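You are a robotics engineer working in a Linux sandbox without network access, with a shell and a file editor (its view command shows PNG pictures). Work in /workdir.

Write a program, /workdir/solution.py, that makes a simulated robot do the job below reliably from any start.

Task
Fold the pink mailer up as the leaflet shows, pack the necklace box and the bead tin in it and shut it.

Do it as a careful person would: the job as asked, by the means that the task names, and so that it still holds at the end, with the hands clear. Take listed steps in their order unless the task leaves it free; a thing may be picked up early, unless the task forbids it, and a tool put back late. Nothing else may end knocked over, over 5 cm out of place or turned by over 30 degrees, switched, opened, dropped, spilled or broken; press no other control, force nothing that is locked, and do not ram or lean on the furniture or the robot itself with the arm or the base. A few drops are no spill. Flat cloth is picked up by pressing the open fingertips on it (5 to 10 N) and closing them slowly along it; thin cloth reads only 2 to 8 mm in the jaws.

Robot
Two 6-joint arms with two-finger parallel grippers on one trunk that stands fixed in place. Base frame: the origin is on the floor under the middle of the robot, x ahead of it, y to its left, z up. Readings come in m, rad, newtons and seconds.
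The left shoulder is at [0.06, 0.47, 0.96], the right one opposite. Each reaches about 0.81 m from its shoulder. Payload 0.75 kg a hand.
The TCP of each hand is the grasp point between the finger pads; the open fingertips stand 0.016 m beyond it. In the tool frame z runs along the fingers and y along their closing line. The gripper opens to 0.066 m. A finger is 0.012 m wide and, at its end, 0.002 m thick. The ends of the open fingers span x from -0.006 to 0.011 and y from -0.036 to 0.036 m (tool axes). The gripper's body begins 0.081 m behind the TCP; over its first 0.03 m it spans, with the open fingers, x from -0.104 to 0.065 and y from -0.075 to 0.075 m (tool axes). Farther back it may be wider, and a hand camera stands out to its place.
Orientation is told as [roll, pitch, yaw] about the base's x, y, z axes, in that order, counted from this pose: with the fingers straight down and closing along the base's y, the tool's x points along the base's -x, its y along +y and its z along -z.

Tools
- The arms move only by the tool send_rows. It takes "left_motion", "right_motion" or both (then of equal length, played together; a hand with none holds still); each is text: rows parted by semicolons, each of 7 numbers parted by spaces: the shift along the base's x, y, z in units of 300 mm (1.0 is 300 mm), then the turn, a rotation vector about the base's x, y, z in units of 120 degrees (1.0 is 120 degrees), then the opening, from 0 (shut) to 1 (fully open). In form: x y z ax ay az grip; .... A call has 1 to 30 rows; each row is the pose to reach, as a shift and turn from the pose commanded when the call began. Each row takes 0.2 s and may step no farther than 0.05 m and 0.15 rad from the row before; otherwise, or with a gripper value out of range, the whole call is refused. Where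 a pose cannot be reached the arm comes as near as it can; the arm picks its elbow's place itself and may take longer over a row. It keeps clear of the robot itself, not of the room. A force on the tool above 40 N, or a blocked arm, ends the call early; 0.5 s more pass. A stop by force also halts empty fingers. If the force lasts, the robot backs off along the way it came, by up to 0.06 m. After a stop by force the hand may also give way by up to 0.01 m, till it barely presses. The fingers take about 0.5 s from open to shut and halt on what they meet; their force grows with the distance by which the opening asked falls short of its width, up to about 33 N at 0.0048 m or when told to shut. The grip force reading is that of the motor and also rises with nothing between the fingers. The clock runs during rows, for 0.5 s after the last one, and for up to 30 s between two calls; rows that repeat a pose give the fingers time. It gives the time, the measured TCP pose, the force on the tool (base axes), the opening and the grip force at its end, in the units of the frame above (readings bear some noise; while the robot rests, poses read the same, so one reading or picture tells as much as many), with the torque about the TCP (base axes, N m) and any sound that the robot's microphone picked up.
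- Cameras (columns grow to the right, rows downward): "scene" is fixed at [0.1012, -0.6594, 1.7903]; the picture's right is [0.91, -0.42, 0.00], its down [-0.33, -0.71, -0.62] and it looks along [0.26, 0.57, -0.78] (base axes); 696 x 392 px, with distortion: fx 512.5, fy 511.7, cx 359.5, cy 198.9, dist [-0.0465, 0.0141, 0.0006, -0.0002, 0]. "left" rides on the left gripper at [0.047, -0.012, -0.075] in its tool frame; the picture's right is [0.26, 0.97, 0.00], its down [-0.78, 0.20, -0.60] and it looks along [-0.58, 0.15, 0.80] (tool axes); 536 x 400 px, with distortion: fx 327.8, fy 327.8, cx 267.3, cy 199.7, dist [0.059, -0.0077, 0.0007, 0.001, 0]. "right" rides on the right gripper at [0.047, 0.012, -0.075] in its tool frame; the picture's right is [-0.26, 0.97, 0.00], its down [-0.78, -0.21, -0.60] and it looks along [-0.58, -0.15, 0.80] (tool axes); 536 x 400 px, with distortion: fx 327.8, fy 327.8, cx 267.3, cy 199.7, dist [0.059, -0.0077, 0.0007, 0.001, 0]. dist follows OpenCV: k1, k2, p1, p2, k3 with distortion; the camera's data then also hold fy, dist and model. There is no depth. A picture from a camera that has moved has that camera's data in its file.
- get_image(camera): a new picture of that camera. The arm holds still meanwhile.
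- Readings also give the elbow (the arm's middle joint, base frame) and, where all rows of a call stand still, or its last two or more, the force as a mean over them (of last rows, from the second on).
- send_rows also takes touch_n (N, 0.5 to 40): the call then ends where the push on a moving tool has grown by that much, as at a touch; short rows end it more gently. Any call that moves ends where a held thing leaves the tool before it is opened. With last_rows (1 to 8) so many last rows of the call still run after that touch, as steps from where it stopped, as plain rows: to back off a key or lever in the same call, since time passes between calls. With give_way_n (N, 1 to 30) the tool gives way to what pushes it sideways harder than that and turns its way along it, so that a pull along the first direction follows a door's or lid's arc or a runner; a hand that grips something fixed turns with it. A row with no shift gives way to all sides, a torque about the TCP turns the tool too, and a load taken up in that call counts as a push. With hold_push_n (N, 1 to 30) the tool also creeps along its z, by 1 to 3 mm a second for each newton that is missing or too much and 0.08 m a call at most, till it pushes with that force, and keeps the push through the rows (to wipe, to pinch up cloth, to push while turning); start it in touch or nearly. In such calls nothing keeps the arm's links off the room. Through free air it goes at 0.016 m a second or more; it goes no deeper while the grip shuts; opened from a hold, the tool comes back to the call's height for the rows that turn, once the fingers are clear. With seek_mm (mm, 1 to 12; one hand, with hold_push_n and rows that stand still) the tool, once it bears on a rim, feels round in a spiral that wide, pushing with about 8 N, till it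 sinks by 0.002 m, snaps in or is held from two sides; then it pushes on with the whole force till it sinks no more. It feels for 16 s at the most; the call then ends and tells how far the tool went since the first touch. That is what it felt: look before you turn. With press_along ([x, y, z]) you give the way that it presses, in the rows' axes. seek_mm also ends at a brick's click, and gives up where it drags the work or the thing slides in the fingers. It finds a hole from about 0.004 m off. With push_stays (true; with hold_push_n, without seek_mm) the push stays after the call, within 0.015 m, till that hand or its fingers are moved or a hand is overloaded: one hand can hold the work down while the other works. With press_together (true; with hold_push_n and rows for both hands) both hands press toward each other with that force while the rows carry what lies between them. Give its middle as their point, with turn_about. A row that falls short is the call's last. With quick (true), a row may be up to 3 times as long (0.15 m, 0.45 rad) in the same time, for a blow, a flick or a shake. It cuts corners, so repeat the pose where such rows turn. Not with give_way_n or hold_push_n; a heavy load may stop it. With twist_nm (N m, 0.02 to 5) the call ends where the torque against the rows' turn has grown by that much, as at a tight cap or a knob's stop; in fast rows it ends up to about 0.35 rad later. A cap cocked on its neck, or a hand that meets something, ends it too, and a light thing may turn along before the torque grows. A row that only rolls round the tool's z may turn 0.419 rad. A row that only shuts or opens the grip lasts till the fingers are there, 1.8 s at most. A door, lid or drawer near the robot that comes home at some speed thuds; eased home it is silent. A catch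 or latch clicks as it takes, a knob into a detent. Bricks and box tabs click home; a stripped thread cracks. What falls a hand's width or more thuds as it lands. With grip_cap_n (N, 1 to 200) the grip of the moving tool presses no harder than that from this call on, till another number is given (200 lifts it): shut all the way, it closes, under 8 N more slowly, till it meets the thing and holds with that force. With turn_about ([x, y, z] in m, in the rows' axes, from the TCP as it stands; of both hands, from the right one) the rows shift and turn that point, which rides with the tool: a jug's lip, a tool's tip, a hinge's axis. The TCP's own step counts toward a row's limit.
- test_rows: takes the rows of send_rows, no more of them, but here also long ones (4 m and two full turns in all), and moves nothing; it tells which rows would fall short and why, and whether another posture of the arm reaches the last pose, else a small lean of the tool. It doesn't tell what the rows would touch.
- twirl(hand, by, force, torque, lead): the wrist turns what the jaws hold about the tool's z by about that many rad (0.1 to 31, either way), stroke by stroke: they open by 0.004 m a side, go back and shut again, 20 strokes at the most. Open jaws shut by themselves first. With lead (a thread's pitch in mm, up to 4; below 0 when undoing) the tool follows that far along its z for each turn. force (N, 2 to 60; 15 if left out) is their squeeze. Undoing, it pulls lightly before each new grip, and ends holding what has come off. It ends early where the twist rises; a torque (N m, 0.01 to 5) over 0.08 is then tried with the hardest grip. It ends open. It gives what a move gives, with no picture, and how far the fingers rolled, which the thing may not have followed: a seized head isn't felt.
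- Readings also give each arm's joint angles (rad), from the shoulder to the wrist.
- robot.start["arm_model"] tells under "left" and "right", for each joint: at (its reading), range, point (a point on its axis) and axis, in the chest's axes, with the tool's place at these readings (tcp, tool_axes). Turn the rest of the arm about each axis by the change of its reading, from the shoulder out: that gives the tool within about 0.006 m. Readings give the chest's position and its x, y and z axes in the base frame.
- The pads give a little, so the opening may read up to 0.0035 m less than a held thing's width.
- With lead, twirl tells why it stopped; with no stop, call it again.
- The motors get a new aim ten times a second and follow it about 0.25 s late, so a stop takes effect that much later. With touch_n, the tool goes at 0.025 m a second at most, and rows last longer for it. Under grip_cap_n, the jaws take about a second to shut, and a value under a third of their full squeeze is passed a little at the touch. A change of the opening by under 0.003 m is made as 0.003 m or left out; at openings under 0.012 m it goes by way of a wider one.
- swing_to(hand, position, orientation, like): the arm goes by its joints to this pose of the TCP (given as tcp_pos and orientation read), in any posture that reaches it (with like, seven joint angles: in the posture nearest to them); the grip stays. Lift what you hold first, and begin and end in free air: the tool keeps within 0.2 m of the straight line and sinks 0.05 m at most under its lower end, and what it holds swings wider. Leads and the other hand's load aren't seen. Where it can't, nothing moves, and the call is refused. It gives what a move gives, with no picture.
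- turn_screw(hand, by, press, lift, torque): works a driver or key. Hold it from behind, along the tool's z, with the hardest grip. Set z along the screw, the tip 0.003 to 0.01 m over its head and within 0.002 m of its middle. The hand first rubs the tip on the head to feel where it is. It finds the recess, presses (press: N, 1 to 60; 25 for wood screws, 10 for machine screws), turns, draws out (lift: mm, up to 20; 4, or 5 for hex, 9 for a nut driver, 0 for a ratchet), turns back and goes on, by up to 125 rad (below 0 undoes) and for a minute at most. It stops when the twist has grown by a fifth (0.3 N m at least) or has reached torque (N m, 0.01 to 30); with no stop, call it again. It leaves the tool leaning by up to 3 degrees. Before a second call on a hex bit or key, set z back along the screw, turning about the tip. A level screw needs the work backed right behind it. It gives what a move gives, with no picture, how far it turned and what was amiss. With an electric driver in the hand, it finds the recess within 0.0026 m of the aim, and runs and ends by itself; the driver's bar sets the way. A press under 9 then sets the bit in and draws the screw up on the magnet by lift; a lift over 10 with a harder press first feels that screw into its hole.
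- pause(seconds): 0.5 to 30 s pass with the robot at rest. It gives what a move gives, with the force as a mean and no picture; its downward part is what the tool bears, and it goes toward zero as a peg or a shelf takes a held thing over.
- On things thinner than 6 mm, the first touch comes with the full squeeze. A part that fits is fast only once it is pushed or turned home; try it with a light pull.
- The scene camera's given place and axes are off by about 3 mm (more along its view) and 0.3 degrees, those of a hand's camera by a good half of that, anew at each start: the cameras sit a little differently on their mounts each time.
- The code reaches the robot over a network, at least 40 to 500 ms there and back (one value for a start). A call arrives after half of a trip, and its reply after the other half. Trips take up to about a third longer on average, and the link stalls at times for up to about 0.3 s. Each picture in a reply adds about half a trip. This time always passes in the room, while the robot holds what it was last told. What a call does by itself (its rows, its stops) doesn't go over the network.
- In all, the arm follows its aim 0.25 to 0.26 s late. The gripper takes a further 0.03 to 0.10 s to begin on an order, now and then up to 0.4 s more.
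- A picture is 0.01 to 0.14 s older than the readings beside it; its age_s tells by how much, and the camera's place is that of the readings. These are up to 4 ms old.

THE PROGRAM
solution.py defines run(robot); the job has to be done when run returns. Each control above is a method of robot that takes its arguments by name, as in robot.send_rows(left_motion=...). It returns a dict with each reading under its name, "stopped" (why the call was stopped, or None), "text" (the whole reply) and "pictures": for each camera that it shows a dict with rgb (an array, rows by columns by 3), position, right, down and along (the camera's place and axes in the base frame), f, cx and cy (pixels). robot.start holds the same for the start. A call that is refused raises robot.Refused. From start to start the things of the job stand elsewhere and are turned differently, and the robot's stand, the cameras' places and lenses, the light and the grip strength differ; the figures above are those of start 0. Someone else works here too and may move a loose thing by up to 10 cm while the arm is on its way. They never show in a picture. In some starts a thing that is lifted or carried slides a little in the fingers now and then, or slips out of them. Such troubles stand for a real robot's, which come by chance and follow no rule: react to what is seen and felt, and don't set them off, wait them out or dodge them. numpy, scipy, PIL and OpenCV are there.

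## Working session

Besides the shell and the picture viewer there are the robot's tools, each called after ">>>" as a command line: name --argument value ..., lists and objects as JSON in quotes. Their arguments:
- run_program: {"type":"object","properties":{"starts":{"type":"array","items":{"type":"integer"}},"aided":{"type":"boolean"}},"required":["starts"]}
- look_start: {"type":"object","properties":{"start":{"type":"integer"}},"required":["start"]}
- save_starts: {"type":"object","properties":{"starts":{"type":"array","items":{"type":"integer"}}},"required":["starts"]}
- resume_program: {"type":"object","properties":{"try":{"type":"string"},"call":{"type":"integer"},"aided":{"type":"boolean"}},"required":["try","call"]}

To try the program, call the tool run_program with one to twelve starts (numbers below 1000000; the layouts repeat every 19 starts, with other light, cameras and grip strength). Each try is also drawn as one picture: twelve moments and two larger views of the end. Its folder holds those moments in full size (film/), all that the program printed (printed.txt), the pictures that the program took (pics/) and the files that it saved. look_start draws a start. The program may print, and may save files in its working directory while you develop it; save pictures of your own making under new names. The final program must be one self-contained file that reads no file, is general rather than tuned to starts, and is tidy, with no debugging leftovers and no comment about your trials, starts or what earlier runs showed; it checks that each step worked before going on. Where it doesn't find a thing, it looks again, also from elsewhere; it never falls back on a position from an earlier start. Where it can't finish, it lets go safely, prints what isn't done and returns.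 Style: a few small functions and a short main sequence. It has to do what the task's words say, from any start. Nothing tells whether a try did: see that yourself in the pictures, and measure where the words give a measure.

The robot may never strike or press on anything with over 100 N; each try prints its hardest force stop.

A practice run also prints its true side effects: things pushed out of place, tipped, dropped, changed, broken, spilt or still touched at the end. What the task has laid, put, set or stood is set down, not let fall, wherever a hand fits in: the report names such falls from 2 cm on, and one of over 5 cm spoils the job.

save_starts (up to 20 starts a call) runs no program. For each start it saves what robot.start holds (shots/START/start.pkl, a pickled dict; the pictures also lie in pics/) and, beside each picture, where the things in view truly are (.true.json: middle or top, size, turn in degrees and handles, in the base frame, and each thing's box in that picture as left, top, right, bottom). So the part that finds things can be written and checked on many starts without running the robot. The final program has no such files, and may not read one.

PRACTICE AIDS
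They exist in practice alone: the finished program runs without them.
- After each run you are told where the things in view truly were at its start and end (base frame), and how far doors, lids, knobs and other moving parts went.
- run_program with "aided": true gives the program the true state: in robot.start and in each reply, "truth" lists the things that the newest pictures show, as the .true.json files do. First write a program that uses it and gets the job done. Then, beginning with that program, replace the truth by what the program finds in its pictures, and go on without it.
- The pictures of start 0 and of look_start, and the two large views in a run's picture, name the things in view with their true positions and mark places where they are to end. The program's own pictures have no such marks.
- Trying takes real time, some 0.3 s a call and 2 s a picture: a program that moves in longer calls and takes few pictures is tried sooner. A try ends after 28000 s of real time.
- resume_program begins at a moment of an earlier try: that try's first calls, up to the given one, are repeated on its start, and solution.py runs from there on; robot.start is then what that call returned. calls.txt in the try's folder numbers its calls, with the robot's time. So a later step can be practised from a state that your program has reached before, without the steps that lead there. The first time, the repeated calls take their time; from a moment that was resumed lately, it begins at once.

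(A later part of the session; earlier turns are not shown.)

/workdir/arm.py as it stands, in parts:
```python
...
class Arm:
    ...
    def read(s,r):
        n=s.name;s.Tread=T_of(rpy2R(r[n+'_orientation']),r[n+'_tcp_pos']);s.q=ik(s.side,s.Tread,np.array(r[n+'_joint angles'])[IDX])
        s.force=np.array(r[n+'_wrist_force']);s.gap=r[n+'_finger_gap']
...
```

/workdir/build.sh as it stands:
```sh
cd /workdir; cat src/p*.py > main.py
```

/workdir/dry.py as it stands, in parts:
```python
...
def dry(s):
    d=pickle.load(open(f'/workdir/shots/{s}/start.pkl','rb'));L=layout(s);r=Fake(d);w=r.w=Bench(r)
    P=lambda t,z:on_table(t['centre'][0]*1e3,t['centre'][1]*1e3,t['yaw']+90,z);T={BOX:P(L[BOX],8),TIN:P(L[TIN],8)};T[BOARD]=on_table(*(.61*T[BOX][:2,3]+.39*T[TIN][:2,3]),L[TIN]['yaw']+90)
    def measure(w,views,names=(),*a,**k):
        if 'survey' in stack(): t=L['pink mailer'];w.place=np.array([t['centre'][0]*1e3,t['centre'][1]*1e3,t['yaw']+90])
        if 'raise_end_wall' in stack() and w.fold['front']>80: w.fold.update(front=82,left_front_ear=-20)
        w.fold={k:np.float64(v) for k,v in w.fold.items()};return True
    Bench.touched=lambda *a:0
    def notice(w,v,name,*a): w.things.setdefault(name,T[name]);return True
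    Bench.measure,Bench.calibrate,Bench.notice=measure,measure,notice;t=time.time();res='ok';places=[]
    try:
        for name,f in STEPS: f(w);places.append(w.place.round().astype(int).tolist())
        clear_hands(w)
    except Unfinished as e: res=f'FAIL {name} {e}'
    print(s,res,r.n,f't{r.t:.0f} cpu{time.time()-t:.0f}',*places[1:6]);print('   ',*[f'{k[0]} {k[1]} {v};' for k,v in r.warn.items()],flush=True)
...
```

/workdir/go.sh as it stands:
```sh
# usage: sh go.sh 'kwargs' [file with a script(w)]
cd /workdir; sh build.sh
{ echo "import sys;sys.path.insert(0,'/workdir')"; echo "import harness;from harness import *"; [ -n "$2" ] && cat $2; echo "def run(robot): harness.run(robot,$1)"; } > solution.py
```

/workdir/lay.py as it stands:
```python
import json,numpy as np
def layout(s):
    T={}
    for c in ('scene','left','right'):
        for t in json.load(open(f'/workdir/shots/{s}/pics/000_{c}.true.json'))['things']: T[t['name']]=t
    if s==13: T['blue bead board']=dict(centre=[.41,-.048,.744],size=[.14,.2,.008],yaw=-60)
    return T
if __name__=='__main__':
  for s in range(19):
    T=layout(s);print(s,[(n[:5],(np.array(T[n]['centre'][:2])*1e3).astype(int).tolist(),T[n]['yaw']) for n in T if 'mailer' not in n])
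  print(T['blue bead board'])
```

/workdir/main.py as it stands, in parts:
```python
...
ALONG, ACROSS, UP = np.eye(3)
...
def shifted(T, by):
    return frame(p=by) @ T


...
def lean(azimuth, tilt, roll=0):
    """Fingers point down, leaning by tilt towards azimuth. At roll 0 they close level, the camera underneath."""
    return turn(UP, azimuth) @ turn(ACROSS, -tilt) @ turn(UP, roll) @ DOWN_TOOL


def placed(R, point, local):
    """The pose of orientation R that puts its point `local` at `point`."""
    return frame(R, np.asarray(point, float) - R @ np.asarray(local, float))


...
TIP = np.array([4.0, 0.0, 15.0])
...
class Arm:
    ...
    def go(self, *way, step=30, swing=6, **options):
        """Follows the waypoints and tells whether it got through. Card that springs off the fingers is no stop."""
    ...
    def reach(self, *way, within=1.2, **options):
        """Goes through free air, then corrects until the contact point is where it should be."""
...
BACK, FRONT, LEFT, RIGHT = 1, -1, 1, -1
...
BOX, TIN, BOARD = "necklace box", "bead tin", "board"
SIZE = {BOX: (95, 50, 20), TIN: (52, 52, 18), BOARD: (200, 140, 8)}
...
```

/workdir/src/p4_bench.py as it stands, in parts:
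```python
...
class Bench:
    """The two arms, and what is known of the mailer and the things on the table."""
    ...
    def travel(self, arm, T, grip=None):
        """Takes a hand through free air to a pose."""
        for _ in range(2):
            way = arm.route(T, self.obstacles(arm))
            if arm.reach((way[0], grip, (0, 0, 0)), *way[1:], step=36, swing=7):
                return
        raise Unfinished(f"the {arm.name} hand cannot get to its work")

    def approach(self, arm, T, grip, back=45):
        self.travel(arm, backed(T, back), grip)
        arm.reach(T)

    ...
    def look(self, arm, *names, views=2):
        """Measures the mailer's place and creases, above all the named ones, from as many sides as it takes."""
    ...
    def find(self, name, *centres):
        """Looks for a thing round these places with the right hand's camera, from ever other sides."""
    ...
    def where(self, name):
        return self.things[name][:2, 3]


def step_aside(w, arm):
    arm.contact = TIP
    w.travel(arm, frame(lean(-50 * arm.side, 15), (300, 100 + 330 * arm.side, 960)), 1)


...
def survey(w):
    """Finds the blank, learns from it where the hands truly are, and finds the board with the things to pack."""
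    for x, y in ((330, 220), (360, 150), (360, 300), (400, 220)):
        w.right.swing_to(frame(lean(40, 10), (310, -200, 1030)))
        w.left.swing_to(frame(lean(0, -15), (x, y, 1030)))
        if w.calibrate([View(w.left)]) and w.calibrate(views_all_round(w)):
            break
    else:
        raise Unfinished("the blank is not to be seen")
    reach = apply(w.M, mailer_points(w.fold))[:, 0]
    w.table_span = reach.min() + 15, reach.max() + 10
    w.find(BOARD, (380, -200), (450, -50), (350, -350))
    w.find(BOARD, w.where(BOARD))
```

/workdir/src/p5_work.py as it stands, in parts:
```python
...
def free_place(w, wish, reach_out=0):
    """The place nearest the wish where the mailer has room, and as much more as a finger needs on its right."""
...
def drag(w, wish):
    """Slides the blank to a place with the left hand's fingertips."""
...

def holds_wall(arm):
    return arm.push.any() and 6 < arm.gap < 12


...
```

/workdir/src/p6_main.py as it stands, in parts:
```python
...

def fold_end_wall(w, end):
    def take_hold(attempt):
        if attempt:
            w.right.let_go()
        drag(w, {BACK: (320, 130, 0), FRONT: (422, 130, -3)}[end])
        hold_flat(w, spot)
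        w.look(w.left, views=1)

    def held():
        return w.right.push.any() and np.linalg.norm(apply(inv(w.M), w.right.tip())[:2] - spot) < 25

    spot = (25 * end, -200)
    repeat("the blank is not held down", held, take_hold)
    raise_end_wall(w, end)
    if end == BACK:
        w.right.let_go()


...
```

```bash
cd /workdir; python3 - <<'E'
s=open('dry.py').read()
s=s.replace("    Bench.touched=lambda *a:0\n","    Bench.touched=lambda *a:0\n    Bench.arrive=lambda w,arm,T,grip:(w.travel(arm,T,grip),True)[1]\n")
open('dry.py','w').write(s)
E
sh build.sh; (python3 dry.py 0 1 > /tmp/d0.txt 2>&1 &) ; python3 dry.py 13 12; sleep 20; cat /tmp/d0.txt; cat t7.py; cat harness.py
```

```text
13 ok 589 t1645 cpu83 [316, 259, 0] [426, 320, -3] [426, 320, -3] [302, 170, 17] [320, 125, 22]
    l slack q4 square_wall -0.04; l slack q4 fold_side_wall/roll_in -0.04; l travel pinch_wall/travel -7.16; r slack q1 fold_ear/sweep_ear -0.17; r slack q2 fold_ear/sweep_ear -0.21; r slack q1 fold_ear -0.2; l body fold_side_wall/carry -0.53; l body carry 0.2; r slack q4 carry/look/travel -0.0; l body  -11.88; l body step_aside/travel -11.88; l travel step_aside/travel -11.88; r slack q4 pack/pack_once/travel -0.0; r body pack/pack_once -5.16; l body pinch_wall 2.93; l slack q4 shut_lid/travel -0.0; l body shut_lid -4.54;
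12 ok 581 t1600 cpu80 [319, 204, 1] [426, 181, -3] [426, 181, -3] [302, 130, 17] [320, 85, 22]
    l body fold_ear/travel -5.93; l travel fold_ear/travel -5.93; l body fold_ear 3.8; l body carry -5.63; r slack q4 fold_ear/travel -0.0; l body fold_side_wall/carry -5.24; l body  -1.63; l travel pinch_wall/travel 4.78; l body pinch_wall 3.35; l slack q4 shut_lid/travel -0.0; l body shut_lid -2.84;
0 ok 570 t1565 cpu82 [323, 126, 0] [424, 153, -3] [424, 153, -3] [300, 130, 12] [320, 85, 22]
    l body fold_ear/travel 1.5; l travel fold_ear/travel 1.5; l body carry -3.51; l body  -1.63; l travel pinch_wall/travel 4.81; l body pinch_wall 3.35; l body shut_lid -2.85;
1 ok 607 t1702 cpu84 [300, 162, 0] [426, 230, -3] [426, 230, -3] [302, 140, 17] [320, 85, 22]
    l body drag 2.32; l slack q5 raise_end_wall/grip_from_under/travel -0.0; l body fold_ear/travel -5.34; l travel fold_ear/travel -5.34; l body carry -5.41; r slack q5 fold_ear/travel -0.06; r slack q5 fold_ear -0.02; r slack q5 fold_ear/look/travel -0.0; l body fold_side_wall/carry -5.41; l body  -1.64; r travel pack/pack_once/travel 0.82; r body pack/pack_once 2.43; l travel pinch_wall/travel 4.83; l body pinch_wall 3.35; l slack q4 shut_lid/travel -0.0; l body shut_lid -2.82;
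from main import *
from lay import layout
class W: pass
for s in range(19):
    L=layout(s);P=lambda t,z:on_table(t['centre'][0]*1e3,t['centre'][1]*1e3,t['yaw']+90,z);T={BOX:P(L[BOX],8),TIN:P(L[TIN],8)};w=W()
    w.things={BOARD:on_table(*(.61*T[BOX][:2,3]+.39*T[TIN][:2,3]),L[TIN]['yaw']+90)};t=L['pink mailer'];w.fold={}
    r=apply(on_table(t['centre'][0]*1e3,t['centre'][1]*1e3,t['yaw']+90),mailer_points({}))[:,0];w.table_span=r.min()+15,r.max()+10
    o=[free_place(w,(320,130,0))];w.fold=dict(back=90);o+=[free_place(w,(422,130,-3))];w.fold=dict(back=90,front=90,**strip_fold(1,90,90));o+=[free_place(w,(300,130,12),15)]
    if o[-1][1]>150: print(s,np.array(o).astype(int).tolist(),np.round(w.table_span))
"""Development harness: runs main.py with logging against the truth, saved states and optional truth override."""
import sys,os,pickle,time,traceback,shutil,glob,copy
import numpy as np
import main as m
from main import *
np.set_printoptions(precision=1,suppress=True,linewidth=220)
NAME={'back wall':'back','front wall':'front','lid':'lid','tuck flap':'flap'}
for a in('left','right'): NAME.update({f'{a} {x}':f'{a}_{y}' for x,y in(('back ear','back_ear'),('front ear','front_ear'),('outer wall','outer'),('wall top','top'),('inner wall','inner'),('lid wing','wing'))})
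def sh(n): return n.replace('left_','L').replace('right_','R').replace('front_ear','fe').replace('back_ear','be').replace('outer','o').replace('inner','i').replace('top','t').replace('wing','w')
OUT=None
def log(*a):
    print(*a,file=OUT,flush=True)
class Rec:
    def __init__(s,robot):
        s.r=robot;s.start=robot.start;s.n=0;s.t=0;s.fold={};s.when={};s.place=None;s.things={};s.tilt=0;s.f=open('calls.pkl','wb');s.take(robot.start)
    def take(s,r):
        s.t=r.get('time',s.t)
        if not r.get('pictures'): return
        for t in r.get('truth',[]):
            n=t['name']
            if n=='pink mailer': s.place=np.array([t['centre'][0]*1e3,t['centre'][1]*1e3,(t['yaw']+270)%360-180]);s.tilt=t['tilt'];s.when['M']=s.n
            elif n[12:] in NAME: s.fold[NAME[n[12:]]]=t['now'];s.when[NAME[n[12:]]]=s.n
            elif n in(BOX,TIN,'blue bead board'):
                k=BOARD if 'board' in n else n;s.things[k]=on_table(t['centre'][0]*1e3,t['centre'][1]*1e3,t['yaw']+90,t['foot_top_z'][0]*1e3-TABLE);s.when[k]=s.n
    def __getattr__(s,name):
        if name=='Refused': return s.r.Refused
        def call(**kw):
            s.n+=1;r=getattr(s.r,name)(**kw);s.take(r)
            pickle.dump((s.n,name,kw,{k:v for k,v in r.items() if k not in('pictures','text')}),s.f);s.f.flush()
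            ex=[l[:150] for l in r.get('text','').split('\n') if l and not l.startswith(('time','left_','right_','chest','left joints','right joints','stops so','truth'))]
            if ex and name!='get_image': log('   !!',s.n,ex)
            return r
        return call
def pack_view(v): return dict(side=v.arm.side,mount=v.arm.mount,lens=v.lens,q=v.q,sight=v.sight>.5)
class Obj: pass
def unpack_view(d):
    v=m.View.__new__(m.View);v.arm=Obj();v.arm.side=d['side'];v.arm.mount=d['mount'];v.lens=d['lens'];v.q=d['q'];v.sight=d['sight'].astype('f4');v.prepare();return v
def records(pattern,kind=None):
    for d in sorted(glob.glob(f'/workdir/runs/{pattern}/views.pkl') or glob.glob(f'/workdir/runs/{pattern}*/views.pkl')):
        f=open(d,'rb')
        while 1:
            try: r=pickle.load(f)
            except EOFError: break
            r['run']=d.split('/')[-2]
            if kind in(None,r['kind']): yield r
def save(w,name):
    r=w.robot;d={k:v for k,v in w.__dict__.items() if k not in('robot','left','right','arm')}
    pickle.dump(dict(w=d,rec={k:getattr(r,k) for k in('n','fold','when','place','things')},**{a.name:{k:v for k,v in a.__dict__.items() if k not in('robot','other')} for a in(w.left,w.right)}),open(f'st_{name}.pkl','wb'))
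def load(robot,run,name):
    d=pickle.load(open(sorted(glob.glob(f'/workdir/runs/{run}*/st_{name}.pkl'),key=len)[0],'rb'));w=m.Bench.__new__(m.Bench);w.locked=set();w.__dict__.update(d['w']);w.robot=robot;robot.__dict__.update(d['rec'])
    for n in('left','right'):
        a=m.Arm.__new__(m.Arm);a.__dict__.update(d[n]);a.robot=robot;setattr(w,n,a)
    w.left.other,w.right.other=w.right,w.left;w.arm={LEFT:w.left,RIGHT:w.right}
    for s in(1,-1):
        if w.arm[s].clicks and 'locked' not in d['w']: w.lock([*strip_fold(s,0,0),'front','back',ear_of(1,s),ear_of(-1,s)])
    return w
FIX=[]
def hook(override,scene):
    vf=open('views.pkl','wb');measure,notice=m.Bench.measure,m.Bench.notice
    def my_measure(w,views,names=(),*a,**k):
        r=w.robot;rec=dict(kind='mailer',n=r.n,state=w.state,names=names,a=a,k=k,trim=w.trim,trim_cov=w.trim_cov,views=[pack_view(v) for v in views],extra={q:copy.copy(getattr(w,q,None)) for q in('locked','things')})
        n0=getattr(views[0],'n',r.n);t=time.process_time();out=measure(w,views,names,*a,**k);t=time.process_time()-t
        if r.place is not None:
            if scene and any(r.when.get(c,-1)<n0 for c in['M',*names]): r.get_image(camera='scene')
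            fresh=[c for c in CREASES if r.when.get(c,-1)>=n0];rec.update(place=r.place.copy(),fold=dict(r.fold),fresh=fresh,tilt=r.tilt,got=w.state)
            e=w.place-r.place;bad=[c for c in fresh if abs(w.fold[c]-r.fold[c])>(6 if c in names and c[-3:]!='top' and c[-5:]!='inner' else 15)];far=np.abs(e).max()>10
            show=[c for c in CREASES if c in names and len(names)<9 or c in bad]
            log(f'   see #{r.n} {views[0].arm.name[0]}{len(views)} M{r.place[0]:.0f},{r.place[1]:.0f},{r.place[2]:.0f}'+(f' tilt{r.tilt}' if r.tilt else '')+(f' plan{(rec["state"][:3]-r.place).round()}' if np.abs(rec['state'][:3]-r.place).max()>4 else '')+f' e{e}'+'*'*int(far),' '.join(f'{sh(c)}:{r.fold.get(c,np.nan):.0f}{"" if c in fresh else "?"}({w.fold[c]:.0f}){"*"*(c in bad)}' for c in show),'' if out else 'AGAIN')
            if out and (far or bad): FIX.append(r.n)
            if override and out:
                if far: w.place=r.place.copy()
                w.fold.update({c:r.fold[c] for c in bad})
        else: log(f'   see #{r.n} {w.place}',' '.join(f'{sh(c)}:{w.fold[c]:.0f}' for c in names),getattr(w,'note',''))
        pickle.dump(rec,vf);vf.flush();save(w,r.n);return out
    def my_notice(w,view,name,centre,radius):
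        r=w.robot;rec=dict(kind='thing',n=r.n,view=pack_view(view),name=name,centre=centre,radius=radius,trim=w.trim,true=r.things.get(name),M=w.M);pickle.dump(rec,vf);vf.flush()
        ok=notice(w,view,name,centre,radius);T=r.things.get(name)
        log(f'   spot #{r.n} {name} {ok}',T[:3,3] if T is not None else '',*([w.things[name][:3,3]-T[:3,3],round((np.degrees(turn_between(T,w.things[name])[2])+90)%180-90)] if ok and T is not None else []))
        return ok
    m.Bench.measure,m.Bench.notice=my_measure,my_notice
    cal=m.Bench.calibrate
    def my_cal(w,views):
        r=w.robot;rec=dict(kind='calib',n=r.n,state=w.state,trim=w.trim,trim_cov=w.trim_cov,views=[pack_view(v) for v in views],place=r.place);pickle.dump(rec,vf);vf.flush()
        out=cal(w,views);log(f'   calib #{r.n} {out} M{r.place} e{w.place-r.place if r.place is not None else w.place}');return out
    m.Bench.calibrate=my_cal
    touched=m.Bench.touched
    def my_touched(w,arm,h): log(f'   touch {arm.name} miss {TABLE+h-arm.tip()[2]:.1f}');touched(w,arm,h)
    m.Bench.touched=my_touched
    init=m.View.__init__
    def my_init(v,arm,*a,**k): init(v,arm,*a,**k);v.n=arm.robot.n
    m.View.__init__=my_init
def trace(names):
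    for n in names:
        if not hasattr(m,n): continue
        def wrap(f,n):
            def g(w,*a,**k):
                log(f'{n} #{w.robot.n} t{w.robot.t:.0f}',*[getattr(x,'name',x) for x in a if isinstance(x,(str,int,tuple,m.Arm,np.ndarray))]);return f(w,*a,**k)
            return g
        setattr(m,n,wrap(getattr(m,n),n))
OPS='drag hold_flat pinch_wall carry pry raise_end_wall sweep_ear fold_ear square_wall raise_side roll_in press_top pack_once fold_flap swing_by_grip fold_wing shut_lid'.split()
def peek(w,tag,names='',arm=None,cam='scene'):
    r=w.robot;r.get_image(camera=cam);a=arm
    log(f'   peek {tag} #{r.n} M{r.place} tilt{r.tilt}',*([apply(inv(on_table(*r.place)),a.tip()),'e',(w.M[:3,:3].T@(a.tip()-apply(a.aim,a.contact))).round(),'gap',round(a.gap,1)] if a else []),' '.join(f'{sh(c)}:{r.fold.get(c,np.nan):.1f}{"" if r.when.get(c)==r.n else "?"}' for c in CREASES if sh(c) in names.split() or not names and abs(r.fold.get(c,0))>2))
m.peek=peek;m.log=log
def run(robot,first=0,last=99,resume=None,override=True,script=None,scene=True):
    global OUT
    OUT=open('dev.txt','w');shutil.copy('/workdir/main.py','main_used.py');t0=time.time();r=Rec(robot);hook(override,scene);trace(OPS)
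    w=load(r,*resume) if resume else m.Bench(r);name='script'
    try:
        if script: script(w)
        for k,(name,step) in list(enumerate(m.STEPS))[first:last+1]:
            save(w,f's{k}');log(f'== stage {k} {name} #{r.n} t{r.t:.0f} real{time.time()-t0:.0f}');step(w)
        save(w,'end');res='OK'
        if first<99 and last>=len(m.STEPS)-1: m.clear_hands(w)
    except (m.Unfinished,robot.Refused) as e: res=f'FAIL {name}: {str(e)[:200]}'
    except Exception: res='BUG '+traceback.format_exc()[-700:]
    log('== end',res,f'#{r.n} t{r.t:.0f} real{time.time()-t0:.0f}');print(res,f'#{r.n} t{r.t:.0f} real{time.time()-t0:.0f} fixes{FIX}')
    if r.place is not None: peek(w,'end')
```

```bash
cd /workdir; python3 t7.py; python3 - <<'E'
from lay import layout
for s in (13,1,12):
    L=layout(s)
    for k,t in L.items(): 
        if 'mailer ' not in k: print(s,k,t.get('centre'),t.get('yaw'),t.get('size'))
E
ls shots/13 shots/13/pics
```

```text
1 [[300, 160, 0], [422, 230, -3], [300, 240, 12]] [292. 748.]
2 [[320, 150, 0], [422, 130, -3], [300, 170, 12]] [232. 690.]
3 [[320, 180, 0], [422, 170, -3], [300, 190, 12]] [196. 655.]
7 [[320, 150, 0], [422, 140, -3], [300, 170, 12]] [209. 668.]
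8 [[320, 150, 0], [422, 140, -3], [300, 160, 12]] [213. 653.]
11 [[320, 200, 0], [422, 170, -3], [310, 210, 12]] [307. 735.]
12 [[320, 200, 0], [422, 180, -3], [300, 220, 12]] [213. 672.]
13 [[320, 260, 0], [422, 320, -3], [300, 280, 12]] [207. 662.]
15 [[320, 130, 0], [422, 170, -3], [310, 160, 12]] [301. 759.]
17 [[320, 190, 0], [422, 220, -3], [300, 200, 12]] [246. 676.]
13 pink mailer [0.346, 0.279, 0.741] -72.0 [0.196, 0.123, 0.003]
13 necklace box [0.443, -0.03, 0.758] -57.0 [0.05, 0.095, 0.02]
13 bead tin [0.352, -0.08, 0.757] 119.0 [0.052, 0.052, 0.018]
13 blue bead board [0.41, -0.048, 0.744] -60 [0.14, 0.2, 0.008]
1 pink mailer [0.449, 0.229, 0.741] -57.0 [0.196, 0.123, 0.003]
1 necklace box [0.509, -0.102, 0.758] -93.0 [0.05, 0.095, 0.02]
1 bead tin [0.406, -0.091, 0.757] 83.0 [0.052, 0.052, 0.018]
1 blue bead board [0.469, -0.098, 0.744] -97.0 [0.14, 0.2, 0.008]
12 pink mailer [0.364, 0.176, 0.741] -63.0 [0.196, 0.123, 0.003]
12 necklace box [0.347, -0.132, 0.758] -18.0 [0.05, 0.095, 0.02]
12 bead tin [0.307, -0.228, 0.757] 158.0 [0.052, 0.052, 0.018]
12 blue bead board [0.331, -0.169, 0.744] -22.0 [0.14, 0.2, 0.008]
shots/13:
pics
start.pkl

shots/13/pics:
000_left.json
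000_left.png
000_left.true.json
000_right.json
000_right.png
000_right.true.json
000_scene.json
000_scene.png
000_scene.true.json
```

View /workdir/shots/13/pics/000_scene.png

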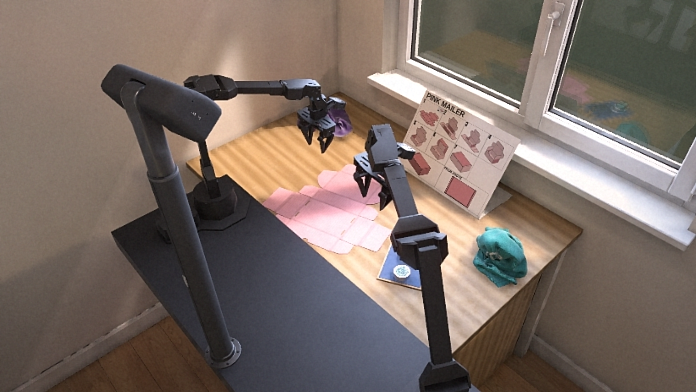

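```bash
cd /workdir; python3 - <<'E'
s=open('src/p5_work.py').read()
s=s.replace('''def holds_wall(arm):''','''def nudge_board(w):
    """Pushes the board a little to the right, with both left fingertips against its edge."""
    arm, board = w.left, w.things[BOARD]
    out, half = max(((s * board[:3, k], SIZE[BOARD][k] / 2) for k in (0, 1) for s in (1, -1)), key=lambda edge: edge[0][1])
    start = placed(lean(np.degrees(np.arctan2(-out[1], -out[0])), 12), board[:3, 3] + (half + 15) * out + 4 * UP, TIP)
    arm.contact = TIP
    w.approach(arm, start, 1)
    arm.go(shifted(start, -42 * out), step=3)
    arm.go(shifted(start, 60 * UP - 20 * out))
    w.look(arm, views=1)
    step_aside(w, arm)
    w.find(BOARD, w.where(BOARD))


def holds_wall(arm):''')
open('src/p5_work.py','w').write(s)
s=open('src/p6_main.py').read()
s=s.replace('''def fold_end_wall(w, end):
''','''WORK_PLACE = {BACK: (320, 130, 0), FRONT: (422, 130, -3)}


def make_room(w):
    """The board is left alone, unless it keeps the blank beyond the right arm's reach."""
    if free_place(w, WORK_PLACE[BACK])[1] > 225:
        nudge_board(w)


def fold_end_wall(w, end):
''').replace("drag(w, {BACK: (320, 130, 0), FRONT: (422, 130, -3)}[end])","drag(w, WORK_PLACE[end])")
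s=s.replace('''    w.find(BOARD, w.where(BOARD))


# -----''','''    w.find(BOARD, w.where(BOARD))
    make_room(w)


# -----''')
open('src/p6_main.py','w').write(s)
E
sh go.sh 'override=False,scene=False'; python3 dry.py 13 | cut -c1-400; cat an.sh sm.sh
```

```text
13 ok 589 t1645 cpu78 [316, 259, 0] [426, 320, -3] [426, 320, -3] [302, 170, 17] [320, 125, 22]
    l slack q4 square_wall -0.04; l slack q4 fold_side_wall/roll_in -0.04; l travel pinch_wall/travel -7.16; r slack q1 fold_ear/sweep_ear -0.17; r slack q2 fold_ear/sweep_ear -0.21; r slack q1 fold_ear -0.2; l body fold_side_wall/carry -0.53; l body carry 0.2; r slack q4 carry/look/travel -0.0; l body  -11.88; l body step_aside/travel -11.88; l travel step_aside/travel -11.88; r slack q4 pack/pac
# an.sh run [width]: anomalies of a batch
for d in /workdir/runs/$1*; do echo "## ${d##*_}"; sh /workdir/sm.sh ${d##*/} 0 ${2:-150} | grep -E '\*|AGAIN|!!|FAIL|BUG|False' | grep -v "heard: click\|left the tool"; done
# sm.sh run [from-call]: compact trace
grep -v "touch \|^== stage 0" /workdir/runs/$1/dev.txt | awk -v n=${2:-0} '{ if (match($0,/#[0-9]+/)) c=substr($0,RSTART+1,RLENGTH-1)+0; if (c>=n) print }' | sed 's/stopped in row \([0-9]*\) (\([a-z]*\) hand): the force on the tool passed its limit at/\2 stop r\1/; s/(the readings are from.*//; s/  */ /g; s/\[ /[/g; s/ t[0-9]* / /' | cut -c1-${3:-170}
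```

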